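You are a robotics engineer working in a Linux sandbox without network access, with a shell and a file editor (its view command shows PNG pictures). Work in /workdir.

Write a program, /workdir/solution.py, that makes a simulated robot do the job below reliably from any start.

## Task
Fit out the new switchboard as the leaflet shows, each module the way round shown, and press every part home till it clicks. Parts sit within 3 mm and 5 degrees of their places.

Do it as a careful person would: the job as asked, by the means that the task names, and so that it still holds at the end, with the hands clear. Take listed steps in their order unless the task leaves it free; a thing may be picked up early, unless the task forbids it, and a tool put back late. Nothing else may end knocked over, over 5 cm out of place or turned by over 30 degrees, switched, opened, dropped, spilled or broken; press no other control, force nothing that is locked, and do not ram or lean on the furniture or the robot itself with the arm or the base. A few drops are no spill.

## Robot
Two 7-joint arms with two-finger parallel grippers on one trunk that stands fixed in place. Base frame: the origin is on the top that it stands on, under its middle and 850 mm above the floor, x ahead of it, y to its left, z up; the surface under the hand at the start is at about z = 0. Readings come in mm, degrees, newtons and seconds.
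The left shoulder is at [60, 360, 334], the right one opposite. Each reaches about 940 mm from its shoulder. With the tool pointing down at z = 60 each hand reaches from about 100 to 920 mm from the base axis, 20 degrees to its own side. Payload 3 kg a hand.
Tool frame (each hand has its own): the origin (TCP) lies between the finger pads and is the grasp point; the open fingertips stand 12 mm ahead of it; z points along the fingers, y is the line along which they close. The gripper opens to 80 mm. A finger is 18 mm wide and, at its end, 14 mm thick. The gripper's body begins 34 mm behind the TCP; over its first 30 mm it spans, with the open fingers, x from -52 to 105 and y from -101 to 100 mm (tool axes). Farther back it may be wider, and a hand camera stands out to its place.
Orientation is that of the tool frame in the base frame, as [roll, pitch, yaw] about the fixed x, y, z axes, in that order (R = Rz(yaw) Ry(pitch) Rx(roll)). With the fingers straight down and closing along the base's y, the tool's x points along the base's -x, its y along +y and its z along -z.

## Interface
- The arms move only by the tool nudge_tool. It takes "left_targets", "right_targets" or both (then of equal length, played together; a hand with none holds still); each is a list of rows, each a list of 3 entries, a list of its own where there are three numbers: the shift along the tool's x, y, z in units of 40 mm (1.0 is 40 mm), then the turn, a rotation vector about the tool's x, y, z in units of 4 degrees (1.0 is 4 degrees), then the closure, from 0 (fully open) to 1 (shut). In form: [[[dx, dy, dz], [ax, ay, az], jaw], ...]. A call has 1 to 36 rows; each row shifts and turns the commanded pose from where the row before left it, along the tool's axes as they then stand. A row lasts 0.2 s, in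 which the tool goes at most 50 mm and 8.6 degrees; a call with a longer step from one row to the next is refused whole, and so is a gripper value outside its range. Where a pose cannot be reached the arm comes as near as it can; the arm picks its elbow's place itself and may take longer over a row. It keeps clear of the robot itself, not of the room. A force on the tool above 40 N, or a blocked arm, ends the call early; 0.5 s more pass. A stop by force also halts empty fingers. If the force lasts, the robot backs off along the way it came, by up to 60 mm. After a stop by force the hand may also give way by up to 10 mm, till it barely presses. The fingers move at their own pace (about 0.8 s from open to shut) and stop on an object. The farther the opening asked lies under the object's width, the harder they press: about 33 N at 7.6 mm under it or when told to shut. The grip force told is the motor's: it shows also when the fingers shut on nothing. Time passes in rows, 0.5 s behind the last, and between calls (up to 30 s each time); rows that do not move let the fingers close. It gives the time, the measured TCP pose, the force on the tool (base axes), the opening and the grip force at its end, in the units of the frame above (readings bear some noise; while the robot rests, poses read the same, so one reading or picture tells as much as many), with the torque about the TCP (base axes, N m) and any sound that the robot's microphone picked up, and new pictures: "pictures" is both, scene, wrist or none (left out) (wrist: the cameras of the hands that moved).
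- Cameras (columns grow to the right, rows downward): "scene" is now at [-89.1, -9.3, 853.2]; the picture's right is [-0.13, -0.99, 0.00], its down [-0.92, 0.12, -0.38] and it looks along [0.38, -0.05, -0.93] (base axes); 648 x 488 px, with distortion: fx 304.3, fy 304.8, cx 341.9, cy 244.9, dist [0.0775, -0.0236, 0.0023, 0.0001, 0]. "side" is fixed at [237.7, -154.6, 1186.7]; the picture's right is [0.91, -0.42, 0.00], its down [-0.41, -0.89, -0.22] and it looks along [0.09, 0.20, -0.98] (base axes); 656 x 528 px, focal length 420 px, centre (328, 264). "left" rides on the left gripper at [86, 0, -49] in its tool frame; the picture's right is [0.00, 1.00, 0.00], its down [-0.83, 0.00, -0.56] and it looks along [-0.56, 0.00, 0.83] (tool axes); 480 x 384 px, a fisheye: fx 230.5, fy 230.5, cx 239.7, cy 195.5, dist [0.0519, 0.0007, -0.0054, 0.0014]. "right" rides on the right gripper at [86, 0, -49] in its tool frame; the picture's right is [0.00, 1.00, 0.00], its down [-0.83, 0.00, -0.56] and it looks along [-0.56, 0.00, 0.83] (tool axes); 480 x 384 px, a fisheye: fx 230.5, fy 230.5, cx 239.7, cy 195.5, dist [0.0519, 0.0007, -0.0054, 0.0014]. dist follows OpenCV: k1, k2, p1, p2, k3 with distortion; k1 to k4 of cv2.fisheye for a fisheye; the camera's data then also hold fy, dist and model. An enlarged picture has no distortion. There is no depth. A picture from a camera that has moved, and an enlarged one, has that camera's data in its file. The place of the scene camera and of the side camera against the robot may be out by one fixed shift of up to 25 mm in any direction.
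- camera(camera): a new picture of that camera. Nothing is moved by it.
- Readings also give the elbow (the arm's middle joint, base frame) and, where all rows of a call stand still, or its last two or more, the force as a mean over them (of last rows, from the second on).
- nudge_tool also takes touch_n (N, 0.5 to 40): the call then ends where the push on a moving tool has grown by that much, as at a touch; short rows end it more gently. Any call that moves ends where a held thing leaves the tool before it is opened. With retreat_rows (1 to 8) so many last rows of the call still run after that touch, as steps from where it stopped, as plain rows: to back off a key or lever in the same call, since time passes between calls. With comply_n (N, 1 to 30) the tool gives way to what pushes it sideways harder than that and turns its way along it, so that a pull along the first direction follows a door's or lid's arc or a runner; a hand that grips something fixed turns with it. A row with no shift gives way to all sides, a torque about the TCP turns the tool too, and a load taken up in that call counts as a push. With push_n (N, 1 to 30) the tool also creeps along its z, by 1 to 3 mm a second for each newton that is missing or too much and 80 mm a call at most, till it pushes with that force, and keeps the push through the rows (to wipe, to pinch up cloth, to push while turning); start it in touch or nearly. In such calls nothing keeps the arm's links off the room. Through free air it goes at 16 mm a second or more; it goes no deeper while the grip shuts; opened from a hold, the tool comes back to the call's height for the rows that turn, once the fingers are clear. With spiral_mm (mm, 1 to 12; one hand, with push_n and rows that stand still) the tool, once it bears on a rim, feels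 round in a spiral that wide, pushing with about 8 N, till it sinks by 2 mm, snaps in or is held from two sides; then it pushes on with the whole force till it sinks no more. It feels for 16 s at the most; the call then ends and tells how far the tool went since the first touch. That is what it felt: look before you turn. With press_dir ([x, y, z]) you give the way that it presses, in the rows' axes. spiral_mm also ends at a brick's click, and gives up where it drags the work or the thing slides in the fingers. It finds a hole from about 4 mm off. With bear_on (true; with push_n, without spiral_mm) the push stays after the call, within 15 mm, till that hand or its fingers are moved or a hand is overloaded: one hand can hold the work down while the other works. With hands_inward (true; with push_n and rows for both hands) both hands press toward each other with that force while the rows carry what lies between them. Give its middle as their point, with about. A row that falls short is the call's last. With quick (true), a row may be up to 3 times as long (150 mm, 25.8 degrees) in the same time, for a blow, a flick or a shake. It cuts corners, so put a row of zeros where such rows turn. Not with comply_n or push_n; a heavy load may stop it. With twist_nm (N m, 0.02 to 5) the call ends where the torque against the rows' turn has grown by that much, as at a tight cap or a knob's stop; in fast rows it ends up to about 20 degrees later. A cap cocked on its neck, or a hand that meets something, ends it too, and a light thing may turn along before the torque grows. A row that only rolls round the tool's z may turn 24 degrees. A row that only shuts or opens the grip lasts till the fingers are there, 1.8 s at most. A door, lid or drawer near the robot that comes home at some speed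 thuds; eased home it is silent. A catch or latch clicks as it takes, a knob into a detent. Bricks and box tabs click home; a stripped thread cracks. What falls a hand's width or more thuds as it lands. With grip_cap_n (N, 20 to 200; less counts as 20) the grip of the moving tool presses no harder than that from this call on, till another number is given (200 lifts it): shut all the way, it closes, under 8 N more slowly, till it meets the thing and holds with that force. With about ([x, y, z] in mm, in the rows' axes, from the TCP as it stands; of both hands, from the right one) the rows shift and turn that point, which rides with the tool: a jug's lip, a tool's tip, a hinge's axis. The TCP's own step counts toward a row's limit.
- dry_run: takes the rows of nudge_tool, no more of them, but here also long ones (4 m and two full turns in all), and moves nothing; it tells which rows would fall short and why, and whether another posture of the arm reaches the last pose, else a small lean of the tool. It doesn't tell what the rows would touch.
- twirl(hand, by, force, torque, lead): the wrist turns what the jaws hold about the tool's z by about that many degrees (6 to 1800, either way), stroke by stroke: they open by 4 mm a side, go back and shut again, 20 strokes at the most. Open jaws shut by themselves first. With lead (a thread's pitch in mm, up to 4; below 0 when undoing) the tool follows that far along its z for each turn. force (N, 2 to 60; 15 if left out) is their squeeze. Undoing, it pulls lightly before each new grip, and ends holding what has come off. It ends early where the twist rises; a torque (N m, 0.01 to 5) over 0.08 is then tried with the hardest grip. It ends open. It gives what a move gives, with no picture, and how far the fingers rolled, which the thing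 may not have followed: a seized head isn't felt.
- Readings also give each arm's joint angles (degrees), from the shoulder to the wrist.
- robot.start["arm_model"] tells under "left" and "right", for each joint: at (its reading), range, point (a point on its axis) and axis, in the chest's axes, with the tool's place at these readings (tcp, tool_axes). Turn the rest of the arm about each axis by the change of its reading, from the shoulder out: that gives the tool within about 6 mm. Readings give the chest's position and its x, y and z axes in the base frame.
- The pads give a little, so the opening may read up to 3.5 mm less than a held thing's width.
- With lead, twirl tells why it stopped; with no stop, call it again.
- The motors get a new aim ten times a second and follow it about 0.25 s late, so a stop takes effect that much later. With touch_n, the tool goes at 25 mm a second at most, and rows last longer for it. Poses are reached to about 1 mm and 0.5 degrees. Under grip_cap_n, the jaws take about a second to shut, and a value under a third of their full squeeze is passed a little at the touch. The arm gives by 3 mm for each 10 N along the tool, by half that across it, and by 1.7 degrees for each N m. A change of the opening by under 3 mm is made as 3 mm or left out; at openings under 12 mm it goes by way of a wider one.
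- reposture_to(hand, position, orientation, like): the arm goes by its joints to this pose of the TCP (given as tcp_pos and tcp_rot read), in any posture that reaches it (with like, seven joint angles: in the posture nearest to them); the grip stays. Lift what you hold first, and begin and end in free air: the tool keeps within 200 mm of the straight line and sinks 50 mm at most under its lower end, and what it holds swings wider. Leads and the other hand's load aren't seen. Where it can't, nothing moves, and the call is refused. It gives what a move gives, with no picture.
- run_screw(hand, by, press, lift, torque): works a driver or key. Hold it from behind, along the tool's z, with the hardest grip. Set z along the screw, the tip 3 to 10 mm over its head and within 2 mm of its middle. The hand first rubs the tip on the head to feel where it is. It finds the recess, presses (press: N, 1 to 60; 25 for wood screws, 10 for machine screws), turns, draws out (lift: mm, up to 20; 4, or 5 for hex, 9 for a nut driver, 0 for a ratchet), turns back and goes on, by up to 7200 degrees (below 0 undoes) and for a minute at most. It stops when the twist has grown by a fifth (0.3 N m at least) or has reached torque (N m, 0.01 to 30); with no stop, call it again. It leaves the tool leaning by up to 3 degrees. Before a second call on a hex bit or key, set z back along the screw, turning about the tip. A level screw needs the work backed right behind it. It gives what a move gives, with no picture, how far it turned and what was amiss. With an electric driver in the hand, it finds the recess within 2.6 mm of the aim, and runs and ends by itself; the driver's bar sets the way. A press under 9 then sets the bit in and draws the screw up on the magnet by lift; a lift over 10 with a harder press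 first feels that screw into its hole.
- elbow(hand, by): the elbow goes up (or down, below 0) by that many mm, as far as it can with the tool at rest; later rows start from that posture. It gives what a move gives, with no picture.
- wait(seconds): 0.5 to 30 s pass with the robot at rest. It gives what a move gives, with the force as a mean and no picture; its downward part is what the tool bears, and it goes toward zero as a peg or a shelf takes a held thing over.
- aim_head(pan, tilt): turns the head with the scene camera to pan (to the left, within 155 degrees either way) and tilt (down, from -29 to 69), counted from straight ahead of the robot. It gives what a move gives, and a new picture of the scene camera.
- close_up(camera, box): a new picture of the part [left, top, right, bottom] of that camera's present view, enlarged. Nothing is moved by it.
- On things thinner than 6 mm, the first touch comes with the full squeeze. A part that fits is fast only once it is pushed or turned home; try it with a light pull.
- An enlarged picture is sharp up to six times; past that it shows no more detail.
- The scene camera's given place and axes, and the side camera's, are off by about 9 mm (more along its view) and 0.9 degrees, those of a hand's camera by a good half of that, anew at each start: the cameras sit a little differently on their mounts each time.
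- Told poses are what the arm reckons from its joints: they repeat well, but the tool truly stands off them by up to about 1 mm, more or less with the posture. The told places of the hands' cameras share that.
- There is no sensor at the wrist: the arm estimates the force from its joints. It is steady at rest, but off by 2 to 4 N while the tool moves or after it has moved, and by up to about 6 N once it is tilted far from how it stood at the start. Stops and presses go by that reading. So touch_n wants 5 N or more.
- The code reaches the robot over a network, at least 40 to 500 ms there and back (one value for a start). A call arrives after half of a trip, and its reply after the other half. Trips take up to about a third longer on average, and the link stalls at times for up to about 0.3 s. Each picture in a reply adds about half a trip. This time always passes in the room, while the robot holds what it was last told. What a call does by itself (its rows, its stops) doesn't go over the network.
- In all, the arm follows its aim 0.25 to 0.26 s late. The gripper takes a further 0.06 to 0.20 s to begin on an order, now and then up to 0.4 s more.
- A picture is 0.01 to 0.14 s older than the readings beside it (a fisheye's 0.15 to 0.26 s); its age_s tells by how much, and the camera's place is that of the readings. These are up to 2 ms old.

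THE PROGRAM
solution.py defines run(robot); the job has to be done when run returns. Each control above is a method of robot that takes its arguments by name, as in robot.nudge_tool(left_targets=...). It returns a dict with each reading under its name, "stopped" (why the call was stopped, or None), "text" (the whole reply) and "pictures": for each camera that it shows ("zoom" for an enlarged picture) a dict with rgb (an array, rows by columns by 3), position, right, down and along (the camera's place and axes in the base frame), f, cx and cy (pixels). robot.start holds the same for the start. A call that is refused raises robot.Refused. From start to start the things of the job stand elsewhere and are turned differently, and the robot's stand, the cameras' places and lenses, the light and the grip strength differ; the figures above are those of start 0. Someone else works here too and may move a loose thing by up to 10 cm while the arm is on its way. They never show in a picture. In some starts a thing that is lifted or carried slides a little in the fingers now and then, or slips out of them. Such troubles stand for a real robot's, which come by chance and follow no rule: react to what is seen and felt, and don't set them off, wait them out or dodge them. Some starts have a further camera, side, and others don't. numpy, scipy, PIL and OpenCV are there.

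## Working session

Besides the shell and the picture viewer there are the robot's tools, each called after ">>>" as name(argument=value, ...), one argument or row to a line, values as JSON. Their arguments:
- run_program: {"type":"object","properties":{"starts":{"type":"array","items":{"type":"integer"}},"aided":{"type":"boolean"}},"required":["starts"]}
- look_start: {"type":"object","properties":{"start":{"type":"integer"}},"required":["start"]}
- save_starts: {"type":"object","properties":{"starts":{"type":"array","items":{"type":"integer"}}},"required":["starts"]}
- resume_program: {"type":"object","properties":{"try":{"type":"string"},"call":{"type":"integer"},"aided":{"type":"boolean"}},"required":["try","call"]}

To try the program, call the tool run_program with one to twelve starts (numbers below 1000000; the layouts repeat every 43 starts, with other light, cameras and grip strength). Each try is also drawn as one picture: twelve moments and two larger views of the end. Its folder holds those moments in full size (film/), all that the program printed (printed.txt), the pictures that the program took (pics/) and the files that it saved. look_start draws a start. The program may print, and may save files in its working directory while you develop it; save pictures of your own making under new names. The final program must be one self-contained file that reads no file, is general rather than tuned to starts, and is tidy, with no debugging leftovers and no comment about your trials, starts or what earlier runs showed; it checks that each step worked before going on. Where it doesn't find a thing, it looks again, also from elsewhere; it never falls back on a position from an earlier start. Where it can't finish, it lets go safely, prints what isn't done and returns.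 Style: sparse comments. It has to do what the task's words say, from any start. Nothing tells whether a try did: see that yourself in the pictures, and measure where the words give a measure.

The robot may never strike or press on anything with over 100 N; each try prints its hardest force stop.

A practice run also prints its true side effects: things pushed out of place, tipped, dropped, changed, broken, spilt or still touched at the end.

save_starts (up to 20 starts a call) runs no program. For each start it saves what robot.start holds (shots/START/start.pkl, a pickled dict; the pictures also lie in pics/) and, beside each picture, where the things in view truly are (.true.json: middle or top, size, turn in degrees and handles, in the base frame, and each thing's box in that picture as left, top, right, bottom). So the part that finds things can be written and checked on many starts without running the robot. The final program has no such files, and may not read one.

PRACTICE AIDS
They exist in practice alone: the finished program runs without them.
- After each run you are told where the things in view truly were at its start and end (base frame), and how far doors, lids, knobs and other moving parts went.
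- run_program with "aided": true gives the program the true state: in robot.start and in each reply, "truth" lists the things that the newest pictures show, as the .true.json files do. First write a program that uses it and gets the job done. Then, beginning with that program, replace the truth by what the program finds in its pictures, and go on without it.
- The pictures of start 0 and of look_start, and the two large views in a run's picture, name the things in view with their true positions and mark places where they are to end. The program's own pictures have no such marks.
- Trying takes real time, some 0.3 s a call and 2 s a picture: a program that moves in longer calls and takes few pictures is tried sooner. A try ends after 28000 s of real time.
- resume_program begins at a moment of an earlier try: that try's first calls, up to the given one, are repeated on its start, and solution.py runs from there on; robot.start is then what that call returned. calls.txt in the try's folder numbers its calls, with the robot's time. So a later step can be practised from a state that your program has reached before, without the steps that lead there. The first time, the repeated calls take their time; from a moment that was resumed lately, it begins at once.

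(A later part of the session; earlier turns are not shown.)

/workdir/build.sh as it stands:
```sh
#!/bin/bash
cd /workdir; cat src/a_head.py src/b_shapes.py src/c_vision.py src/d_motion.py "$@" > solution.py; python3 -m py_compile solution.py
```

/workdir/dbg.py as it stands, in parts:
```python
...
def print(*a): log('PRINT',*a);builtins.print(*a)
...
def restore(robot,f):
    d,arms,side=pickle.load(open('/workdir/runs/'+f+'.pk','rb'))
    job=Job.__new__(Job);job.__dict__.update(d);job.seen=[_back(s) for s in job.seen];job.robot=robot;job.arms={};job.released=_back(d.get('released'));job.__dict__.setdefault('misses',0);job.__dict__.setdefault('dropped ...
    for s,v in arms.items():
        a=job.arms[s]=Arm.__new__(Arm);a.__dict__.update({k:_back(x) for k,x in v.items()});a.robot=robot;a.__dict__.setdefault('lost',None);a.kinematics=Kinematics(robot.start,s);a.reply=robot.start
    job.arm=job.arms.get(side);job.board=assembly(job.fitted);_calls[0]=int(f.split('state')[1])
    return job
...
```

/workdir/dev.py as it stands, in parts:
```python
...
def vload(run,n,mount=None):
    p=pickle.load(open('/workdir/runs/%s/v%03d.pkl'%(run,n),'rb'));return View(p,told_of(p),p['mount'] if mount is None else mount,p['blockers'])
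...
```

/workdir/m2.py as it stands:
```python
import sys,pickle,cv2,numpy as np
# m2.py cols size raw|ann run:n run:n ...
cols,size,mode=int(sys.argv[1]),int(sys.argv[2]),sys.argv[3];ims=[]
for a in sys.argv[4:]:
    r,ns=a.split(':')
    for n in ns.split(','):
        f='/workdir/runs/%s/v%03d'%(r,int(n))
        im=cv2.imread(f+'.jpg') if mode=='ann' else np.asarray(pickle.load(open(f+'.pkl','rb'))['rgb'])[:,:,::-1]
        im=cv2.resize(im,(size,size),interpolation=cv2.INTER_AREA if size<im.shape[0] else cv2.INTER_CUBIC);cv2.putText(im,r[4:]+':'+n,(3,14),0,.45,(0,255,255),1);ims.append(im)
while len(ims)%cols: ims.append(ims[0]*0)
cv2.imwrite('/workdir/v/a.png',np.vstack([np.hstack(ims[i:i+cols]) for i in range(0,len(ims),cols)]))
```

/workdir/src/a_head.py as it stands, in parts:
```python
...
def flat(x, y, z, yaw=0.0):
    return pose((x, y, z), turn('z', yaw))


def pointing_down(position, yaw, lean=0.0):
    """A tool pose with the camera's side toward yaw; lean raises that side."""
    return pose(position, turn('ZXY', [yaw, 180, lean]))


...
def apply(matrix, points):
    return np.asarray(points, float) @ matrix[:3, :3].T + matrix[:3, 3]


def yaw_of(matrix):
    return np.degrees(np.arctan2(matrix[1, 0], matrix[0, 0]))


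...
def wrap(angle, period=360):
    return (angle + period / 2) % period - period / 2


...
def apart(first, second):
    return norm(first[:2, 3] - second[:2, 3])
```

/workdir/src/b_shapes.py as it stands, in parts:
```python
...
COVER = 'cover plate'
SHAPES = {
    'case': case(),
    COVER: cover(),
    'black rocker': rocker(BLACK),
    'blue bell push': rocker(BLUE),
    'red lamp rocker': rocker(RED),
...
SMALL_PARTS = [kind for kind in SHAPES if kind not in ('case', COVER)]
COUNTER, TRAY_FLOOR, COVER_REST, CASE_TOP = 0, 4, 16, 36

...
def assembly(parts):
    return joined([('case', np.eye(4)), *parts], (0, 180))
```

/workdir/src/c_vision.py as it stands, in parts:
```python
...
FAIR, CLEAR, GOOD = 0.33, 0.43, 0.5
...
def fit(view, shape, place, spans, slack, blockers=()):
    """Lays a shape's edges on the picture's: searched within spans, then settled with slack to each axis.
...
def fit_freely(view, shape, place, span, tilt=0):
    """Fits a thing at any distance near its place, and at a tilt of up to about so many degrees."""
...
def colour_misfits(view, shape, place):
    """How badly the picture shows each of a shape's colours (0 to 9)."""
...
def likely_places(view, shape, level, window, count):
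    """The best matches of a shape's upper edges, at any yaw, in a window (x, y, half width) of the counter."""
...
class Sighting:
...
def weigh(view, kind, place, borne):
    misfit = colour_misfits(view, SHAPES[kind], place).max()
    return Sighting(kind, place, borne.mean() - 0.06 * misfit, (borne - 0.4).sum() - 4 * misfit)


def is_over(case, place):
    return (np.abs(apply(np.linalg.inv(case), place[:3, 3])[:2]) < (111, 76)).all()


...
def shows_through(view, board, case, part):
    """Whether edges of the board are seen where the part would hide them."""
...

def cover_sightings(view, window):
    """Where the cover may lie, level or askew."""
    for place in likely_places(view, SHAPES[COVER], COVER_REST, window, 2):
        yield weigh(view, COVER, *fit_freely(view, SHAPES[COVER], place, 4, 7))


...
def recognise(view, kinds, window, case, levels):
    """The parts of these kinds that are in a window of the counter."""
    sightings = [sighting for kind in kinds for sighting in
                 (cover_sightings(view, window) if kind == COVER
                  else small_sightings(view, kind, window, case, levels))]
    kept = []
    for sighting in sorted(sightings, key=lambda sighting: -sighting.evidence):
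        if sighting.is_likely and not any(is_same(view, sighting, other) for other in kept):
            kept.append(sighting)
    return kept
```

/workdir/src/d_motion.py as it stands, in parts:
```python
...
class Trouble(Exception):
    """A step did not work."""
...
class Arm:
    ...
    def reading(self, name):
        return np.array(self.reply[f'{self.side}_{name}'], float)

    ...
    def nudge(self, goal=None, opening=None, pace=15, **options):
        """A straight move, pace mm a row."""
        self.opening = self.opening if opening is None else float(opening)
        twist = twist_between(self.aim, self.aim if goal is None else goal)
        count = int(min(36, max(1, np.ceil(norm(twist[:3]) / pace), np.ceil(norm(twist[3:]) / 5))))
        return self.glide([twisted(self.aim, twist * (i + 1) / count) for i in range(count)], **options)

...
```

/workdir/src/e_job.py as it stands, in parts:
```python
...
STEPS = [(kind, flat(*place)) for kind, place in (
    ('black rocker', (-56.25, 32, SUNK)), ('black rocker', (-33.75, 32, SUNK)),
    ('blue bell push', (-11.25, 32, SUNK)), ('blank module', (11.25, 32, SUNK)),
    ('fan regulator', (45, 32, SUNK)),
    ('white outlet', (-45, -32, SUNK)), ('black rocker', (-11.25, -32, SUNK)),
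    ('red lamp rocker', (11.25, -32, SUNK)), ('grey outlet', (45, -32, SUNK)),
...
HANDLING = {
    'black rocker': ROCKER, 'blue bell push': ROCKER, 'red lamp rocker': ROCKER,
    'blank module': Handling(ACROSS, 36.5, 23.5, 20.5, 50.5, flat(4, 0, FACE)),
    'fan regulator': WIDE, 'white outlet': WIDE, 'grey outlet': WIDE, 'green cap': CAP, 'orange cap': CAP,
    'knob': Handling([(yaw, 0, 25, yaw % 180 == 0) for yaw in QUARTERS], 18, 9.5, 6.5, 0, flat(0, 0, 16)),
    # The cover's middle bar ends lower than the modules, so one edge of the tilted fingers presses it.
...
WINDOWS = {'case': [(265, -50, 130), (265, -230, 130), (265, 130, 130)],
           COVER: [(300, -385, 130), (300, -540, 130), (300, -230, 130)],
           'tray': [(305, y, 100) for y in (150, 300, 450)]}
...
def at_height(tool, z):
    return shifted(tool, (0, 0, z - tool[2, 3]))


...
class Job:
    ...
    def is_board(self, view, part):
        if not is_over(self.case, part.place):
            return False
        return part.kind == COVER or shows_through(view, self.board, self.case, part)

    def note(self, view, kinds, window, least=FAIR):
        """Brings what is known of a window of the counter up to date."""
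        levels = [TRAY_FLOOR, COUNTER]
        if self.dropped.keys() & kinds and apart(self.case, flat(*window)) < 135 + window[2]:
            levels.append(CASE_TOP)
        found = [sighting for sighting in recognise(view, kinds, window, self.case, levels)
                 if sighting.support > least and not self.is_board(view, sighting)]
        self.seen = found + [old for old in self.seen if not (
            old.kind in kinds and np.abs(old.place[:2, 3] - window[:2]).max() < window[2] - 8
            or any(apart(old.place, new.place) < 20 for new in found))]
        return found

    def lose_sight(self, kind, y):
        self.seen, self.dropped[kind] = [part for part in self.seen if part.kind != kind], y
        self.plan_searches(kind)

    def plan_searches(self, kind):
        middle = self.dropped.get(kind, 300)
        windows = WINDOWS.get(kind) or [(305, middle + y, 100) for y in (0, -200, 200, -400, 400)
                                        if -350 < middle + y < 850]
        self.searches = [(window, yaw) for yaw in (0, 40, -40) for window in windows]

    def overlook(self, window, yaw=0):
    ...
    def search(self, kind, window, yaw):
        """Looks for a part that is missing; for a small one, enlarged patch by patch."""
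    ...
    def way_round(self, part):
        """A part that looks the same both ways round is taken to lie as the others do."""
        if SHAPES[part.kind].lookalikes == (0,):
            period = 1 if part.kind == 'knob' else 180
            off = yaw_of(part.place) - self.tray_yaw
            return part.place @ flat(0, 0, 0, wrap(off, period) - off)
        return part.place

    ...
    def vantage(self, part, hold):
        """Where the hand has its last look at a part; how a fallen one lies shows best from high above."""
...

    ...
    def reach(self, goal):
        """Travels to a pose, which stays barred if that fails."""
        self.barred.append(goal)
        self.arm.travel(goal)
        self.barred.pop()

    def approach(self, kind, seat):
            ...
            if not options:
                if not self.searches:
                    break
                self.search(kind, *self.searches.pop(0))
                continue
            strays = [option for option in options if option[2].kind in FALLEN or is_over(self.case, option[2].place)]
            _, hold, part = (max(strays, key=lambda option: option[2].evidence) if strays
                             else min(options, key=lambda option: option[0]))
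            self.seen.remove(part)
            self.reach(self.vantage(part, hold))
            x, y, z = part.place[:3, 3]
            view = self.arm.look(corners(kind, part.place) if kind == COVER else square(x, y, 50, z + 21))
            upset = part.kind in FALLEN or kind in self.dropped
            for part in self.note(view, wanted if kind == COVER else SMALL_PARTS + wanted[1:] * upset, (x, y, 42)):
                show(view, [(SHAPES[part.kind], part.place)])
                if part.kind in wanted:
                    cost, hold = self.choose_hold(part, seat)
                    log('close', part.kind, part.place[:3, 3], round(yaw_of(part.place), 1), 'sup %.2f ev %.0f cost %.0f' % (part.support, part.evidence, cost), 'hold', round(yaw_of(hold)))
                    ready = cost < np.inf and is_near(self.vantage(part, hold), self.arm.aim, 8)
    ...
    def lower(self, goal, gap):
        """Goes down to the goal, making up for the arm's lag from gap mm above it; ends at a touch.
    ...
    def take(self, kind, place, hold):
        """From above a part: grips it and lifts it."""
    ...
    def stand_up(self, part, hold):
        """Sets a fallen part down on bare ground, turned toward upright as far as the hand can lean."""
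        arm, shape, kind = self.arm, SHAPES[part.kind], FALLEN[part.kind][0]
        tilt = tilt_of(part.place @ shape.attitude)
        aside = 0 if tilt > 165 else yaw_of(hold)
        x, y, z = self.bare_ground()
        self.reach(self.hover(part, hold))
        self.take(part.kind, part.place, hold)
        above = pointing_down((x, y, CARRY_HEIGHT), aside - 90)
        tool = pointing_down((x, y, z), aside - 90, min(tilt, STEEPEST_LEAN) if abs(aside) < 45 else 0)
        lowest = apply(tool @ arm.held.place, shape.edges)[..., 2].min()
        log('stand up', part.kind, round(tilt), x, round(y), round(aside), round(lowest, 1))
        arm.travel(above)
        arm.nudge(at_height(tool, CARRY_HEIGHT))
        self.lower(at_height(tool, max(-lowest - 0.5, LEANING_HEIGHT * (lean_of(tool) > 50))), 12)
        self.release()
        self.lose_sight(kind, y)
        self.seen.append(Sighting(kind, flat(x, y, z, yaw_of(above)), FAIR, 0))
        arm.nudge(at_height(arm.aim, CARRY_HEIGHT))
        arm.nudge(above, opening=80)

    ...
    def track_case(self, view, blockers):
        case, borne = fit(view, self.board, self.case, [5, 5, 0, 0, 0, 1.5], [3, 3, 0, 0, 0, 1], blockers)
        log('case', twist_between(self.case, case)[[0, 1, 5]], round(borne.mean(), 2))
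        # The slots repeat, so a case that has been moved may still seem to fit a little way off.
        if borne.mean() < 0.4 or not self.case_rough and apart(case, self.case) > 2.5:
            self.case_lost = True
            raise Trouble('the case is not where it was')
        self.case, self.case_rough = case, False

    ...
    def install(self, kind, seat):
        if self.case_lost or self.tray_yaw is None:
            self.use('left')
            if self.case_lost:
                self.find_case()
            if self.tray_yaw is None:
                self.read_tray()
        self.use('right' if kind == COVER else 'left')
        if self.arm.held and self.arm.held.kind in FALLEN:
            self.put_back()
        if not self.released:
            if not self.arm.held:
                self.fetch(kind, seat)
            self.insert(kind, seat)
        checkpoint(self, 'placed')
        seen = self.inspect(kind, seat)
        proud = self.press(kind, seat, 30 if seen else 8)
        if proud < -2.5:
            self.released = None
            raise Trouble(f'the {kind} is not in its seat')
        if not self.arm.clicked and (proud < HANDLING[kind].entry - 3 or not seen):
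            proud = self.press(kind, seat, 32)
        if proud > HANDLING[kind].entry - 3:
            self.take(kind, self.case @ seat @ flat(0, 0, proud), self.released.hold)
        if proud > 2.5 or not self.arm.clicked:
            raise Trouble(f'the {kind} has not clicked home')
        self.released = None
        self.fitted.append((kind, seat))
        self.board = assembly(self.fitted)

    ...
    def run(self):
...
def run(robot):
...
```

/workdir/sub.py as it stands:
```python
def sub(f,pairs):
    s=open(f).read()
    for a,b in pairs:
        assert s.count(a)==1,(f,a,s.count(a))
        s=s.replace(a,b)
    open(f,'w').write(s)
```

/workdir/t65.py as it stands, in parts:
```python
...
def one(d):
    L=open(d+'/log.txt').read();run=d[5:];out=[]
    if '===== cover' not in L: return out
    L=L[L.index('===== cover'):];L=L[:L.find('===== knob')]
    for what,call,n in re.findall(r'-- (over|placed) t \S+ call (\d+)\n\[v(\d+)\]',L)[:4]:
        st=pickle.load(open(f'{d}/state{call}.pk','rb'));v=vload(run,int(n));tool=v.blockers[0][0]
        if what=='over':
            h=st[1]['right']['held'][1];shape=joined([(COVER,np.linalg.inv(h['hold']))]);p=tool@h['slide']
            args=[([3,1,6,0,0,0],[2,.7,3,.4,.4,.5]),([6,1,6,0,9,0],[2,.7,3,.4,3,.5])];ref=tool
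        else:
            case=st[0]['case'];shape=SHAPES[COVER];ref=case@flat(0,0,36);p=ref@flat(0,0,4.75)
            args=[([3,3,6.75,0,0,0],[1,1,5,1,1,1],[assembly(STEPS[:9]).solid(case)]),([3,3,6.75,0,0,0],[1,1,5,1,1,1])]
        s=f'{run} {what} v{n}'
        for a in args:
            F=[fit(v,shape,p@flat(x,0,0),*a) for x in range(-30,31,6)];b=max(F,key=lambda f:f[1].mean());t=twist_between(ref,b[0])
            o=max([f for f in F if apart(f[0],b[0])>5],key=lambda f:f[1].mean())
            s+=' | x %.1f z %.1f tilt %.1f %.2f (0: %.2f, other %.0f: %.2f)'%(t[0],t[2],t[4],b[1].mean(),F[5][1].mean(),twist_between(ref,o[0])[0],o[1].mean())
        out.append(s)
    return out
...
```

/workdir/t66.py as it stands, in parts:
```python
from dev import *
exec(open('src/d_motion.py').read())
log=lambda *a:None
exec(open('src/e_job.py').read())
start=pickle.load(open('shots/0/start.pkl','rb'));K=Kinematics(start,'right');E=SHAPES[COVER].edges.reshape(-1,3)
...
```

>>> resume_program(
  try="046_start35",
  call=502,
  aided=true,
)

```text
start 35: the program ran to its end; ended at 916 s after 17 calls; force stops 0; side effects: sb plate is still touched; picture: runs/049_start35/film.png
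truly, at the start (base frame, mm): switchboard case middle [232.0, -94.0, 18.0], turned 98.0 degrees; black rocker middle [239.0, 327.0, 23.0], turned -90.0 degrees; black rocker middle [238.0, 407.0, 23.0], turned -90.0 degrees; blue bell push middle [239.0, 207.0, 23.0], turned -90.0 degrees; blank module middle [239.0, 287.0, 21.0], turned -90.0 degrees; fan regulator middle [320.0, 320.0, 25.0], turned 163.0 degrees; white outlet module middle [313.0, 227.0, 21.0], turned -90.0 degrees; black rocker middle [239.0, 247.0, 23.0], turned -90.0 degrees; red lamp rocker middle [238.0, 367.0, 23.0], turned -90.0 degrees; grey outlet module middle [312.0, 387.0, 21.0], turned -90.0 degrees; black fan knob middle [379.0, 308.0, 12.0], turned -90.0 degrees; green safety cap middle [378.0, 388.0, 17.0], turned -90.0 degrees; cover plate middle [283.0, -402.0, 20.0], turned -90.0 degrees; orange safety cap middle [379.0, 228.0, 17.0], turned -90.0 degrees; sink light switch middle [638.0, 350.0, 268.0], turned to -7.0 degrees (shut -7.0, open 7.0); right socket switch middle [638.0, 294.0, 211.0], turned to -7.0 degrees (shut -7.0, open 7.0)
truly, at the end (base frame, mm): switchboard case middle [233.0, -97.0, 18.0], turned 98.0 degrees; black rocker middle [266.0, -103.0, 31.0], turned 98.0 degrees; black rocker middle [206.0, -135.0, 31.0], turned 98.0 degrees; blue bell push middle [202.0, -112.0, 31.0], turned 98.0 degrees; blank module middle [200.0, -90.0, 29.0], turned 98.0 degrees; fan regulator middle [195.0, -57.0, 33.0], turned 98.0 degrees; white outlet module middle [271.0, -137.0, 30.0], turned 98.0 degrees; black rocker middle [209.0, -157.0, 31.0], turned 98.0 degrees; red lamp rocker middle [262.0, -81.0, 32.0], turned 98.0 degrees; grey outlet module middle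 [258.0, -47.0, 29.0], turned 98.0 degrees; black fan knob middle [379.0, 308.0, 12.0], turned -90.0 degrees; green safety cap middle [378.0, 388.0, 17.0], turned -90.0 degrees; cover plate middle [231.0, -81.0, 61.0], turned 98.0 degrees; orange safety cap middle [379.0, 228.0, 17.0], turned -90.0 degrees; ceiling light switch middle [638.0, 374.0, 265.0], turned to 7.0 degrees (shut -7.0, open 7.0); switchboard leaflet middle [546.0, -81.0, 133.0], turned -91.0 degrees
truly, parts that move: sink light switch turns from -7 (shut) to 7 (open) degrees: -7 at the start, -7 to -7 on the way, -7 at the end; right socket switch turns from -7 (shut) to 7 (open) degrees: -7 at the start, -7 to -7 on the way, -7 at the end; left socket switch turns from -7 (shut) to 7 (open) degrees: -7 at the start, -7 to -7 on the way, -7 at the end; ceiling light switch turns from -7 (shut) to 7 (open) degrees: 7 at the start, 7 to 7 on the way, 7 at the end
```

```bash
cd /workdir && cat runs/049_start35/log.txt
```

```text
[ 282. -447.   73.] 90 180 room 45 F [ 1.8 -0.8 -3.1] [44.77  0.45  9.45]
[ 282. -446.  102.] 90 180 room 45 F [ 2.4 -2.6 -3.6] [44.4   0.15  9.1 ]
[ 316. -461.  136.] 90 180 room 80 F [-0.6 -2.5 -3.8] [44.6  -0.45  9.3 ]
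[ 328. -465.  143.] 90 180 room 91 F [ 0.3  0.4 -2.7] [44.1   0.13  9.1 ]
[ 324. -411.  150.] 116 172 room 39 F [ 1.  -1.6 -1. ] [44.12  0.14  9.79]
[ 297. -277.  153.] 173 171 room -21 F [29.8  8.4  3.1] [34.64  5.12 11.24]
[ 254. -153.  150.] -128 172 room 27 F [ 3.4 -2.6 -1.2] [29.04 -0.17 12.08]
[226. -52. 150.] -82 172 room 84 F [ 0.7 -2.9 -2.7] [29.06 -0.7  11.54]
[226. -52.  72.] -82 180 room 81 F [ 1.7 -0.8 -1. ] [29.27 -0.97 11.25]
END calls 534
```

```bash
cd /workdir && cat > t67.py <<'EOF'
from dev import *
exec(open('src/d_motion.py').read())
log=lambda *a:None
exec(open('src/e_job.py').read())
import re,os
board=assembly(STEPS[:9])
def test(run,n,case,half):
    v=vload(run,n);out=[]
    for place in likely_places(v,SHAPES[COVER],44,(*case[:2,3],half),2):
        s=weigh(v,COVER,*fit_freely(v,SHAPES[COVER],place,4,7))
        t=apply(np.linalg.inv(case),s.place[:3,3])
        out.append('%s %.1f sup %.2f col %.1f %s'%(t.round(1),wrap(yaw_of(s.place)-yaw_of(case),180),s.support,colour_misfits(v,SHAPES[COVER],s.place).max(),'THROUGH'*int(shows_through(v,board,case,s))))
    print(run,n,*out,sep=' | ')
case=flat(232.27,-96.25,0,98.12)
for n in range(1,6): test('047_start35',n,case,130 if n<3 else 42)
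for n in range(1,7): test('048_start35',n,case,130 if n in(2,3) else 42)
for f in sorted(glob.glob('runs/04[36]*/log.txt'))[:10]:
    L=open(f).read()
    if '===== cover' not in L: continue
    m=re.search(r'\[v(\d+)\] calib \[(.*?)\]',L[L.index('===== cover'):]);c=[float(x) for x in m[2].split()]
    for n in range(int(m[1])-2,int(m[1])+1): test(f.split('/')[1],n,flat(c[6],c[7],0,c[8]),130)
EOF
python3 t67.py
```

```text
047_start35 | 1 | [ 1.4 -1.7 42.5] 0.5 sup 0.75 col 0.3  | [  1.8 -21.9  42.4] 0.2 sup 0.24 col 2.4 THROUGH
047_start35 | 2 | [ 2.7 -1.5 42.1] 0.3 sup 0.67 col 0.2  | [-40.7  -2.2  44.6] -0.0 sup 0.41 col 1.2 
047_start35 | 3 | [ 1.1 -1.7 43. ] 0.4 sup 0.66 col 0.3  | [-41.6  -2.2  45.5] 0.4 sup 0.47 col 0.8 
047_start35 | 4 | [ 0.6 -2.  43.3] 0.4 sup 0.71 col 0.4  | [43.3 -1.7 41.2] 0.5 sup 0.42 col 1.6 
047_start35 | 5 | [ 0.2 -2.2 43.8] 0.3 sup 0.75 col 0.4  | [32.2 -2.7 44.2] -1.9 sup 0.27 col 1.2 THROUGH
048_start35 | 1 | [14.4  0.3 45.8] 0.1 sup 0.85 col 0.5  | [-7.   0.2 47.5] 0.1 sup 0.71 col 0.4 
048_start35 | 2 | [16.   0.6 44.6] -0.1 sup 0.75 col 0.2  | [-26.3   0.2  48.2] -0.0 sup 0.42 col 1.5 
048_start35 | 3 | [17.  -0.3 44.8] -0.1 sup 0.73 col 0.2  | [42.3  0.8 41.5] 0.0 sup 0.48 col 0.3 
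048_start35 | 4 | [15.8  0.3 44.9] 0.1 sup 0.70 col 0.3  | [ 15.9 -25.   45.4] 0.1 sup 0.22 col 2.0 THROUGH
048_start35 | 5 | [15.2 -0.4 45.6] 0.0 sup 0.73 col 0.5  | [-27.1  -0.4  49.1] 0.0 sup 0.44 col 1.7 
048_start35 | 6 | [14.9  0.1 45.7] -0.1 sup 0.87 col 0.4  | [43.7 -0.  43.3] -0.1 sup 0.52 col 1.1 THROUGH
043_start101 | 35 | [-2.6  1.7 34.3] 0.1 sup 0.34 col 1.5  | [-21.5  68.3  66.6] 0.1 sup 0.30 col 2.0 
043_start101 | 36 | [ 2.7  5.1 21.7] 0.1 sup 0.25 col 1.2  | [-43.2   1.7  41.6] -0.1 sup 0.26 col 1.2 THROUGH
043_start101 | 37 | [ 3.5 -0.6 38. ] 0.2 sup 0.28 col 2.0  | [-45.8  -0.8  38. ] 0.2 sup 0.21 col 2.2 
043_start104 | 36 | [-1.3 -3.2 34.8] 0.2 sup 0.28 col 1.5  | [31.  -3.1 40.2] 0.0 sup 0.20 col 1.9 
043_start104 | 37 | [-5.3 14.5 47.5] -0.1 sup 0.13 col 2.7  | [29.6 14.5 51.3] -0.0 sup 0.09 col 3.3 
043_start104 | 38 | [-4.3  3.6 31.1] 0.0 sup 0.31 col 1.5  | [ 19.5 -15.6  62.3] 0.1 sup 0.28 col 2.2 
043_start86 | 55 | [-0.8 -1.9 25.9] -0.1 sup 0.25 col 1.8  | [27.5 -1.9 43.3] -0.0 sup 0.21 col 2.0 
043_start86 | 56 | [29.8  1.7 63.6] 0.1 sup 0.25 col 2.0  | [-5.7  0.8 59.8] 0.1 sup 0.25 col 2.1 
043_start86 | 57 | [33.7  2.7 29.3] 0.1 sup 0.21 col 2.2 THROUGH | [-21.  -16.   64.8] 0.1 sup 0.22 col 2.1 
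043_start87 | 44 | [-2.5  2.  49. ] 0.1 sup 0.26 col 2.4  | [43.6  2.1 48.8] 0.1 sup 0.20 col 2.6 
043_start87 | 45 | [ 1.7  0.5 42.1] 0.2 sup 0.25 col 1.8  | [-40.9   3.3  35. ] -0.1 sup 0.17 col 2.8 
043_start87 | 46 | [ 2.  -1.9 50. ] 0.0 sup 0.22 col 2.2  | [46.7 -1.5 42.7] 0.1 sup 0.25 col 1.6 
043_start88 | 35 | [-1.5 -0.9 42.1] 0.1 sup 0.26 col 1.6  | [40.1 -0.9 42. ] -0.0 sup 0.24 col 2.3 
043_start88 | 36 | [-2.7  2.7 48.6] -0.1 sup 0.30 col 1.2  | [ -2.  -62.6  37.2] -0.1 sup 0.32 col 1.0 
043_start88 | 37 | [ 3.4  1.7 48.6] 0.2 sup 0.30 col 1.8  | [31.1  1.8 48.2] 0.1 sup 0.23 col 2.5 
043_start90 | 46 | [-0.8 -1.3 42.7] 0.3 sup 0.31 col 1.7  | [46.3 -1.1 46.8] 0.2 sup 0.27 col 1.8 
043_start90 | 47 | [-1.2 -1.1 32.4] 0.2 sup 0.26 col 1.8  | [ -0.3 -65.5  34.7] 0.4 sup 0.20 col 2.6 
043_start90 | 48 | [-0.8  0.7 42.3] 0.0 sup 0.28 col 1.7  | [45.3  1.6 45.3] -0.1 sup 0.25 col 2.0 
043_start91 | 64 | [20.7  4.2 33.1] 0.1 sup 0.24 col 2.6  | [-3.2  4.2 27. ] 0.1 sup 0.31 col 1.9 
043_start91 | 65 | [41.  -3.7 48.8] -0.5 sup 0.15 col 2.7  | [ 3.2  1.1 30.8] 0.3 sup 0.27 col 1.9 
043_start91 | 66 | [-17.8 -21.4  61.2] 0.0 sup 0.14 col 3.0  | [16.1 -4.2 23.8] -0.0 sup 0.30 col 1.6 
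043_start93 | 50 | [ 4.7  3.  30.7] 0.0 sup 0.36 col 0.7  | [50.1  2.7 45.6] 0.0 sup 0.31 col 1.3 
043_start93 | 51 | [ 3.2 -5.2 31.8] 0.1 sup 0.34 col 0.8  | [51.8 -3.9 45.6] -0.2 sup 0.34 col 0.9 
043_start93 | 52 | [-4.1 -1.9 43.8] 0.1 sup 0.31 col 1.5 THROUGH | [23.5 -1.8 43.8] 0.1 sup 0.26 col 1.9 
043_start96 | 36 | [ 6.3 -0.2 37. ] 0.0 sup 0.31 col 1.3  | [50.4 -0.1 40.6] -0.0 sup 0.30 col 1.4 
043_start96 | 37 | [-0.2 -4.7 32.8] 0.0 sup 0.30 col 1.2  | [ -0.7 -71.3  45.4] -0.1 sup 0.36 col 1.2 
043_start96 | 38 | [-10.6  -0.3  43.2] 0.2 sup 0.24 col 1.8  | [24.5  0.1 37.2] 0.2 sup 0.22 col 2.2 
043_start99 | 36 | [-2.9 -1.1 22. ] -0.0 sup 0.32 col 1.1 THROUGH | [ 4.2 66.2 39.2] -0.1 sup 0.30 col 1.4 THROUGH
043_start99 | 37 | [-1.4 -2.3 29.8] -0.1 sup 0.28 col 1.3  | [  3.3 -69.   29.3] -0.1 sup 0.31 col 1.5 THROUGH
043_start99 | 38 | [-8.   1.2 40.7] 0.3 sup 0.25 col 1.8  | [19.7  0.9 35.3] 0.2 sup 0.25 col 1.8 THROUGH
```

```bash
cd /workdir && cat > ed20.py <<'EOF'
from sub import sub
sub('src/c_vision.py',[
('''def cover_sightings(view, window):
    """Where the cover may lie, level or askew."""
    for place in likely_places(view, SHAPES[COVER], COVER_REST, window, 2):
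        yield weigh(view, COVER, *fit_freely(view, SHAPES[COVER], place, 4, 7))
''','''def cover_sightings(view, window, levels):
    """Where the cover may lie, level or askew."""
    for level in (COVER_REST, MODULE_HEADS) if CASE_TOP in levels else (COVER_REST,):
        for place in likely_places(view, SHAPES[COVER], level, window, 2):
            yield weigh(view, COVER, *fit_freely(view, SHAPES[COVER], place, 4, 7))
'''),
('(cover_sightings(view, window) if kind == COVER','(cover_sightings(view, window, levels) if kind == COVER')])
sub('src/b_shapes.py',[('COUNTER, TRAY_FLOOR, COVER_REST, CASE_TOP = 0, 4, 16, 36','COUNTER, TRAY_FLOOR, COVER_REST, CASE_TOP, MODULE_HEADS = 0, 4, 16, 36, 45')])
sub('src/e_job.py',[
("(300, -540, 130), (300, -230, 130)],","(300, -540, 130), (300, -230, 130), (265, -50, 130)],"),
('''        return part.kind == COVER or shows_through(view, self.board, self.case, part)
''','''        return part.support < GOOD if part.kind == COVER else shows_through(view, self.board, self.case, part)
'''),
('''        self.seen = found + [old for old in self.seen if not (
            old.kind in kinds and np.abs(old.place[:2, 3] - window[:2]).max() < window[2] - 8
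            or any(apart(old.place, new.place) < 20 for new in found))]
''','''        self.seen = found + [old for old in self.seen if all(apart(old.place, new.place) > 20 for new in found)]
'''),
('''        """Brings what is known of a window of the counter up to date."""''','''        """Adds the parts in a window of the counter to those known."""'''),
('''            self.seen.remove(part)
            self.reach(self.vantage(part, hold))
''','''            self.seen = [other for other in self.seen if apart(other.place, part.place) > 30]
            self.reach(self.vantage(part, hold))
'''),
('''    def lose_sight(self, kind, y):
        self.seen, self.dropped[kind] = [part for part in self.seen if part.kind != kind], y
        self.plan_searches(kind)
''','''    def lose_sight(self, kind, y):
        self.seen, self.dropped[kind] = [part for part in self.seen if part.kind != kind], y
        self.plan_searches(kind)

    def expect(self, kind, place):
        """A part that was let go has to be found anew, beginning at this place."""
        self.lose_sight(kind, place[1, 3])
        self.seen.append(Sighting(kind, place, FAIR, 0))
        self.released = None
'''),
('''        self.lose_sight(kind, y)
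        self.seen.append(Sighting(kind, flat(x, y, z, yaw_of(above)), FAIR, 0))
''','''        self.expect(kind, flat(x, y, z, yaw_of(above)))
'''),
('''            off = yaw_of(part.place) - self.tray_yaw
''','''            off = yaw_of(part.place) - (yaw_of(self.case) if is_over(self.case, part.place) else self.tray_yaw)
'''),
('''        case, borne = fit(view, self.board, self.case, [5, 5, 0, 0, 0, 1.5], [3, 3, 0, 0, 0, 1], blockers)
''','''        span = 8 if self.case_rough else 5
        case, borne = fit(view, self.board, self.case, [span, span, 0, 0, 0, 1.5], [3, 3, 0, 0, 0, 1], blockers)
'''),
('''        if proud < -2.5:
            self.released = None
            raise Trouble(f'the {kind} is not in its seat')
''','''        if proud < -2.5:
            self.expect(kind, self.case @ flat(*seat[:2, 3], MODULE_HEADS))
            raise Trouble(f'the {kind} is not in its seat')
'''),
('''        if proud > HANDLING[kind].entry - 3:
            self.take(kind, self.case @ seat @ flat(0, 0, proud), self.released.hold)
''','''        stuck, place = proud > HANDLING[kind].entry - 3, self.case @ seat @ flat(0, 0, proud)
        if stuck and kind == COVER:
            self.expect(kind, place)
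        elif stuck:
            self.take(kind, place, self.released.hold)
''')])
EOF
python3 ed20.py; cat > p40.py <<'EOF'
def _run(robot):
    restore(robot,'046_start35/state525').run()
EOF
./build.sh src/e_job.py dbg.py p40.py
```

```text
(no output)
```

>>> resume_program(
  try="046_start35",
  call=518,
)

```text
start 35: the program ran to its end; ended at 1390 s after 243 calls; force stops 0; side effects: none; picture: runs/050_start35/film.png
truly, at the start (base frame, mm): switchboard case middle [232.0, -94.0, 18.0], turned 98.0 degrees; black rocker middle [239.0, 327.0, 23.0], turned -90.0 degrees; black rocker middle [238.0, 407.0, 23.0], turned -90.0 degrees; blue bell push middle [239.0, 207.0, 23.0], turned -90.0 degrees; blank module middle [239.0, 287.0, 21.0], turned -90.0 degrees; fan regulator middle [320.0, 320.0, 25.0], turned 163.0 degrees; white outlet module middle [313.0, 227.0, 21.0], turned -90.0 degrees; black rocker middle [239.0, 247.0, 23.0], turned -90.0 degrees; red lamp rocker middle [238.0, 367.0, 23.0], turned -90.0 degrees; grey outlet module middle [312.0, 387.0, 21.0], turned -90.0 degrees; black fan knob middle [379.0, 308.0, 12.0], turned -90.0 degrees; green safety cap middle [378.0, 388.0, 17.0], turned -90.0 degrees; cover plate middle [283.0, -402.0, 20.0], turned -90.0 degrees; orange safety cap middle [379.0, 228.0, 17.0], turned -90.0 degrees; sink light switch middle [638.0, 350.0, 268.0], turned to -7.0 degrees (shut -7.0, open 7.0); right socket switch middle [638.0, 294.0, 211.0], turned to -7.0 degrees (shut -7.0, open 7.0)
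truly, at the end (base frame, mm): switchboard case middle [232.0, -98.0, 18.0], turned 98.0 degrees; black rocker middle [265.0, -104.0, 31.0], turned 98.0 degrees; black rocker middle [205.0, -136.0, 31.0], turned 98.0 degrees; blue bell push middle [201.0, -114.0, 31.0], turned 98.0 degrees; blank module middle [199.0, -91.0, 29.0], turned 98.0 degrees; fan regulator middle [194.0, -58.0, 33.0], turned 98.0 degrees; white outlet module middle [270.0, -138.0, 29.0], turned 99.0 degrees; black rocker middle [208.0, -158.0, 31.0], turned 98.0 degrees; red lamp rocker middle [262.0, -82.0, 32.0], turned 98.0 degrees; grey outlet module middle [257.0, -49.0, 29.0], turned 98.0 degrees; black fan knob middle [194.0, -58.0, 53.0], turned 98.0 degrees; green safety cap middle [270.0, -138.0, 50.0], turned 99.0 degrees; cover plate middle [232.0, -98.0, 40.0], turned 98.0 degrees; orange safety cap middle [257.0, -49.0, 50.0], turned 98.0 degrees; kettle lid middle [440.0, -734.0, 185.0], turned to -0.0 degrees (shut 0.0, open 80.0); ceiling light switch middle [638.0, 374.0, 265.0], turned to 7.0 degrees (shut -7.0, open 7.0)
truly, parts that move: sink light switch turns from -7 (shut) to 7 (open) degrees: -7 at the start, -7 to -7 on the way, -7 at the end; right socket switch turns from -7 (shut) to 7 (open) degrees: -7 at the start, -7 to -7 on the way, -7 at the end; ceiling light switch turns from -7 (shut) to 7 (open) degrees: 7 at the start, 7 to 7 on the way, 7 at the end; kettle lid turns from 0 (shut) to 80 (open) degrees: -0 at the start, -0 to -0 on the way, -0 at the end
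install: the cover plate has not clicked home
install: the fingers met something beside the cover plate
install: the fingers met something beside the cover plate
Every part has clicked home.
```

```bash
cd /workdir && cut -c1-200 runs/050_start35/log.txt
```

```text
===== cover plate t 929.2 call 525
  -- placed t 929.2 call 525
[v001] inspect [-0.4   0.39  8.68 -0.09  0.23  0.42] 0.39
case [-0.65  0.42 -0.13] 0.62
   ! 527 [223. -86.  82.] w 0.0 [] out of reach
  lower end [-0.31 -0.08 10.89] [-0.3 -2.3  1.4]
  press 8.9/1 8.8/6 8.7/9 RUB 8.6/8 RUB 8.6/7 8.5/10 RUB 8.5/11 8.4/16 8.3/20 8.1/27 8.1/29 8.1/32 NO CLICK
   ! 543 [222. -99.  72.] w 0.0 [] out of reach
PRINT install: the cover plate has not clicked home
[v002] [v003] [v004] [v005] [v006] close cover plate [230.53 -82.68  43.79] -81.9 sup 0.84 ev 87 cost 85 hold 180
[v007] close cover plate [230.35 -82.26  43.91] 98.2 sup 0.84 ev 87 cost 84 hold 180
  lower end [0.17 0.37 5.14] [ 1.2 -0.8 -0.1]
PRINT install: the fingers met something beside the cover plate
[v008] close cover plate [229.42 -82.45  43.93] -81.7 sup 0.82 ev 96 cost 703 hold 0
  lower end [-0.65 -0.    5.12] [ 1.9 -0.3  0.6]
PRINT install: the fingers met something beside the cover plate
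[v009] close cover plate [230.1  -82.66  44.22] 98.2 sup 0.84 ev 74 cost 843 hold 0
  lower end [ 0.18 -0.39  0.6 ] [ 1.7 -0.7  0.3]
  gripped 16.9 40.3
REFUSED [  97.   11.  -52.  147. -162.  -28.  -68.] [ 238. -142.  126.]
  -- over t 1149.8 call 620
[v010] held [ 1.01 -0.22  0.21  0.04 -0.06  0.44] 0.9 0.9
case [-0.56  0.99 -0.23] 0.5
  lower end [ 0.62 -0.59 -0.11] [-0.2  0.4 -1.1]
  reached 11.2 of 11.3
  -- placed t 1157.9 call 626
[v011] inspect [-0.27  0.12  1.75  0.22 -0.14 -0.03] 0.82
   ! 628 [ 224. -105.   84.] w 0.0 [] out of reach
  lower end [0.19 0.88 3.49] [-0.5 -0.9  1.6]
   ! 639 [223. -98.  59.] w 0.0 ['heard: snap'] None
  press 1.5/1 1.5/3 1.3/9 1.3/12 1.1/18 0.2/17 CLICK
   ! 641 [ 222. -100.   71.] w 0.0 [] out of reach
===== knob t 1180.8 call 642
[v012] close knob [379.48 308.01   4.  ] 135.0 sup 0.60 ev 6 cost 101 hold -90
  lower end [-0.48 -0.11 -0.3 ] [0.  0.  1.5]
  gripped 24.8 39.8
  -- over t 1232.5 call 669
[v013] held [ 0.37  0.26 -0.37  0.13  0.17  0.1 ] 0.86 0.86
case [-0.3  -1.02  0.33] 0.75
  lower end [ 0.12 -0.15  2.47] [-1.6  1.2  3.3]
  reached 1.5 of -1
  -- placed t 1241.1 call 675
[v014] inspect [-0.34 -0.91  2.34 -0.39  0.1  -0.  ] 0.82
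case [0.13 0.38 0.06] 0.82
  lower end [-0.06 -0.18  3.4 ] [ 0.1 -0.7  0.8]
   ! 686 [194. -58.  74.] w 0.0 ['heard: snap'] None
  press 1.4/0 1.3/2 1.2/8 1.1/11 1.0/16 1.0/19 0.1/23 CLICK
===== green cap t 1258.0 call 688
[v015] close green cap [378.41 388.13   4.  ] 90.7 sup 0.73 ev 33 cost 129 hold -90
  lower end [ 0.09 -0.03 -0.6 ] [-0.3 -0.1  0.5]
  gripped 13.2 40.3
  -- over t 1293.7 call 706
[v016] held [ 0.2   0.25 -0.63 -0.11 -0.06  0.19] 0.8 0.8
case [ 0.13 -0.02  0.11] 0.64
  lower end [ 0.79 -0.88  3.63] [-1.7  0.9 -1. ]
  reached 2.6 of -1
  -- placed t 1303.1 call 712
[v017] inspect [-0.05 -0.28  2.59 -0.27 -0.05  0.18] 0.7
case [-0.21  0.23  0.23] 0.75
  lower end [-0.2   0.13  5.5 ] [-0.8  0.6  0.3]
   ! 723 [ 270. -138.   76.] w 0.0 ['heard: snap, snap'] None
  press 3.5/1 3.3/5 3.3/7 3.1/12 3.0/14 2.8/16 1.0/18 CLICK
===== orange cap t 1321.3 call 726
[v018] close orange cap [378.56 228.06   4.  ] 90.6 sup 0.75 ev 36 cost 86 hold -90
  lower end [-0.66 -0.06 -0.2 ] [-0.5 -0.4 -0.4]
  gripped 13.0 40.1
  -- over t 1354.4 call 743
[v019] held [-1.2   0.28 -0.41 -0.02 -0.11  0.04] 0.76 0.76
case [-0.09 -0.4  -0.34] 0.68
  lower end [ 0.43 -0.36  2.61] [ 1.2 -0.3  0.5]
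  reached 1.6 of -1
  -- placed t 1363.8 call 749
[v020] inspect [ 0.    0.04  1.17 -0.27 -0.11  0.35] 0.79
case [-0.01  0.13 -0.12] 0.68
  lower end [-0.3   0.28  4.3 ] [0.  0.3 0.6]
   ! 760 [257. -49.  76.] w 0.0 ['heard: snap'] None
  press 2.3/0 2.2/5 2.1/9 2.1/11 2.0/16 1.8/19 1.1/22 CLICK
PRINT Every part has clicked home.
END calls 768
```

```bash
cd /workdir && python3 m2.py 3 420 ann 050_start35:2,6,7,8,9,10; grep -n "def way_round" -A8 src/e_job.py
```

```text
224:    def way_round(self, part):
225-        """A part that looks the same both ways round is taken to lie as the others do."""
226-        if SHAPES[part.kind].lookalikes == (0,):
227-            period = 1 if part.kind == 'knob' else 180
228-            off = yaw_of(part.place) - (yaw_of(self.case) if is_over(self.case, part.place) else self.tray_yaw)
229-            return part.place @ flat(0, 0, 0, wrap(off, period) - off)
230-        return part.place
231-
232-    # ---- taking a part
```

View /workdir/v/a.png

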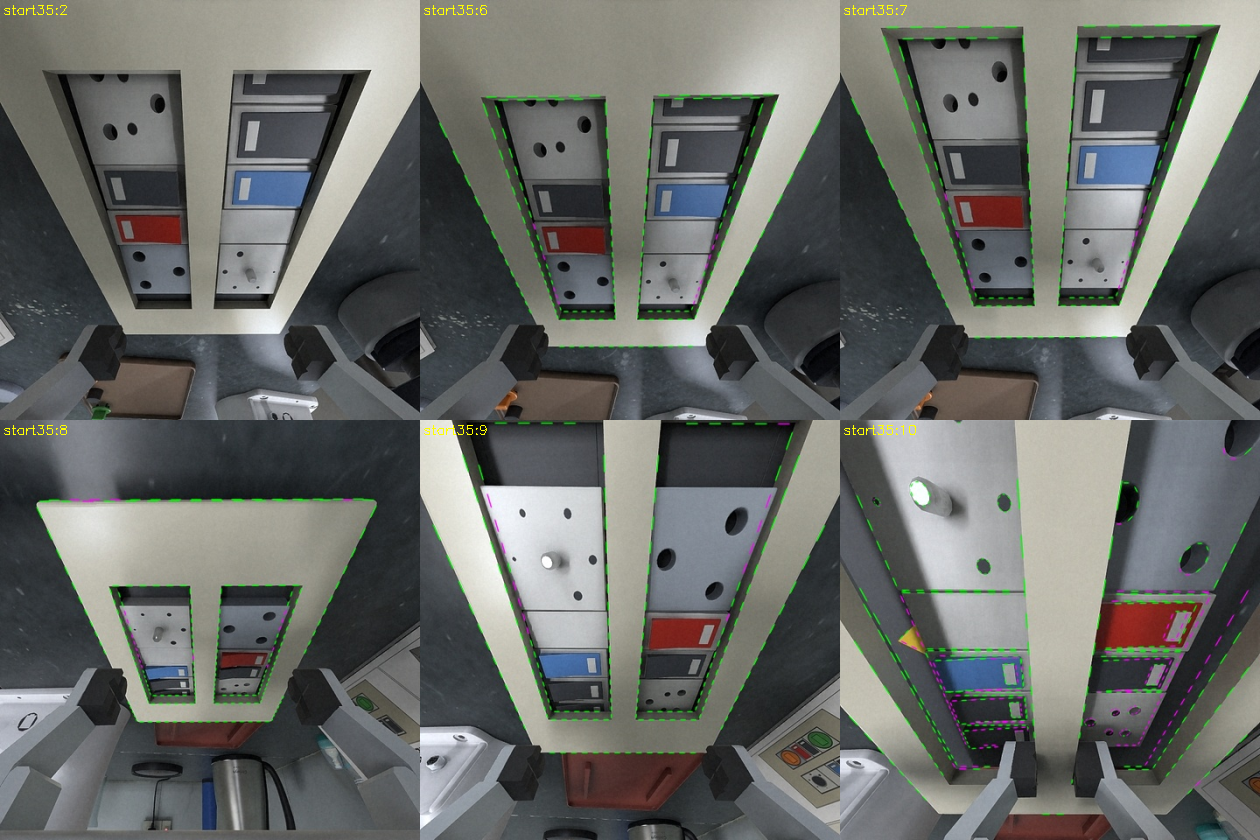

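```bash
cd /workdir && cat > t68.py <<'EOF'
from dev import *
case=flat(232.27,-96.25,0,98.12)
v=vload('050_start35',2)
for level in 16,45:
  for place in likely_places(v,SHAPES[COVER],level,(*case[:2,3],42),4):
    s=weigh(v,COVER,*fit_freely(v,SHAPES[COVER],place,4,7))
    print(level,apply(np.linalg.inv(case),place[:3,3]),apply(np.linalg.inv(case),s.place[:3,3]),s.support,s.evidence)
print(recognise(v,[COVER],(*case[:2,3],42),case,[0,4,36]))
EOF
python3 t68.py; cat > p40.py <<'EOF'
def _run(robot):
    job=restore(robot,'046_start35/state525');arm=job.arm
    for x in 45,52,56,60,64:
        tool=job.case@pointing_down((x,0,56.4),180)
        arm.nudge(at_height(tool,80),opening=25);arm.nudge()
        job.lower(tool,10.5);log(x,arm.reply['stopped'],arm.reading('width'),arm.reading('torque'))
        arm.nudge(at_height(tool,80))
EOF
./build.sh src/e_job.py dbg.py p40.py
```

```text
16 [42.42 21.22 16.  ] [40.66 21.21 22.93] 0.23637824598752422 -22.843060198264144
16 [14.85 -2.12 16.  ] [15.03 -1.89 15.74] 0.19231792364850203 -35.40085750784808
16 [-0.   21.21 16.  ] [ 1.78 21.83 22.9 ] 0.26986207936905104 -17.908827109478466
16 [38.19 -8.48 16.  ] [24.71 -2.07 32.87] 0.16717453292176493 -47.09908870013241
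45 [ 0.  0. 45.] [ 1.3  -1.11 49.42] 0.432825343820925 8.928044466552613
45 [39.46  0.43 45.  ] [31.81  0.07 42.88] 0.5329189635936762 28.596297597602668
45 [-33.09   1.69  45.  ] [-38.3   -0.    48.66] 0.6575688589040545 36.57785683111488
45 [ 9.33 22.91 45.  ] [10.88 15.87 61.05] 0.1496692058462783 -34.03588108027434
[Sighting(kind='cover plate', place=array([[  0.14,   0.99,  -0.01, 227.71],
       [ -0.99,   0.14,   0.08, -64.77],
       [  0.08,  -0.  ,   1.  ,  42.88],
       [  0.  ,   0.  ,   0.  ,   1.  ]]), support=np.float64(0.5329189635936762), evidence=np.float64(28.596297597602668))]
```

>>> resume_program(
  try="046_start35",
  call=518,
)

```text
start 35: the program ran to its end; ended at 964 s after 25 calls; force stops 0; side effects: none; picture: runs/051_start35/film.png
truly, at the start (base frame, mm): switchboard case middle [232.0, -94.0, 18.0], turned 98.0 degrees; black rocker middle [239.0, 327.0, 23.0], turned -90.0 degrees; black rocker middle [238.0, 407.0, 23.0], turned -90.0 degrees; blue bell push middle [239.0, 207.0, 23.0], turned -90.0 degrees; blank module middle [239.0, 287.0, 21.0], turned -90.0 degrees; fan regulator middle [320.0, 320.0, 25.0], turned 163.0 degrees; white outlet module middle [313.0, 227.0, 21.0], turned -90.0 degrees; black rocker middle [239.0, 247.0, 23.0], turned -90.0 degrees; red lamp rocker middle [238.0, 367.0, 23.0], turned -90.0 degrees; grey outlet module middle [312.0, 387.0, 21.0], turned -90.0 degrees; black fan knob middle [379.0, 308.0, 12.0], turned -90.0 degrees; green safety cap middle [378.0, 388.0, 17.0], turned -90.0 degrees; cover plate middle [283.0, -402.0, 20.0], turned -90.0 degrees; orange safety cap middle [379.0, 228.0, 17.0], turned -90.0 degrees; sink light switch middle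 [638.0, 350.0, 268.0], turned to -7.0 degrees (shut -7.0, open 7.0); right socket switch middle [638.0, 294.0, 211.0], turned to -7.0 degrees (shut -7.0, open 7.0)
truly, at the end (base frame, mm): switchboard case middle [233.0, -97.0, 18.0], turned 98.0 degrees; black rocker middle [266.0, -103.0, 31.0], turned 98.0 degrees; black rocker middle [206.0, -135.0, 31.0], turned 98.0 degrees; blue bell push middle [202.0, -112.0, 31.0], turned 98.0 degrees; blank module middle [200.0, -90.0, 29.0], turned 98.0 degrees; fan regulator middle [195.0, -57.0, 33.0], turned 98.0 degrees; white outlet module middle [271.0, -137.0, 30.0], turned 98.0 degrees; black rocker middle [209.0, -157.0, 31.0], turned 98.0 degrees; red lamp rocker middle [262.0, -81.0, 32.0], turned 98.0 degrees; grey outlet module middle [258.0, -47.0, 29.0], turned 98.0 degrees; black fan knob middle [379.0, 308.0, 12.0], turned -90.0 degrees; green safety cap middle [378.0, 388.0, 17.0], turned -90.0 degrees; cover plate middle [230.0, -81.0, 48.0], turned 99.0 degrees; orange safety cap middle [379.0, 228.0, 17.0], turned -90.0 degrees; ceiling light switch middle [638.0, 374.0, 265.0], turned to 7.0 degrees (shut -7.0, open 7.0); switchboard leaflet middle [546.0, -81.0, 133.0], turned -91.0 degrees
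truly, parts that move: sink light switch turns from -7 (shut) to 7 (open) degrees: -7 at the start, -7 to -7 on the way, -7 at the end; right socket switch turns from -7 (shut) to 7 (open) degrees: -7 at the start, -7 to -7 on the way, -7 at the end; ceiling light switch turns from -7 (shut) to 7 (open) degrees: 7 at the start, 7 to 7 on the way, 7 at the end
```

```bash
cd /workdir && cut -c1-250 runs/051_start35/log.txt
```

```text
  lower end [-0.21 -0.5   1.1 ] [ 1.4 -1.5  0.5]
45 None 24.8 [0.15 0.17 0.02]
  lower end [-0.32 -0.43  0.9 ] [ 1.6 -0.9  1.9]
52 None 24.8 [0.21 0.21 0.01]
  lower end [0.14 0.01 0.8 ] [ 0.  -2.6  2.7]
56 None 24.8 [ 0.26 -0.09 -0.03]
  lower end [-0.39 -0.05  1.1 ] [ 3.5 -1.   2.5]
60 None 24.8 [ 0.12  0.31 -0.03]
  lower end [-0.23  0.59  1.  ] [ 0.6 -1.7  1.2]
64 None 24.8 [ 0.04  0.16 -0.02]
END calls 550
```

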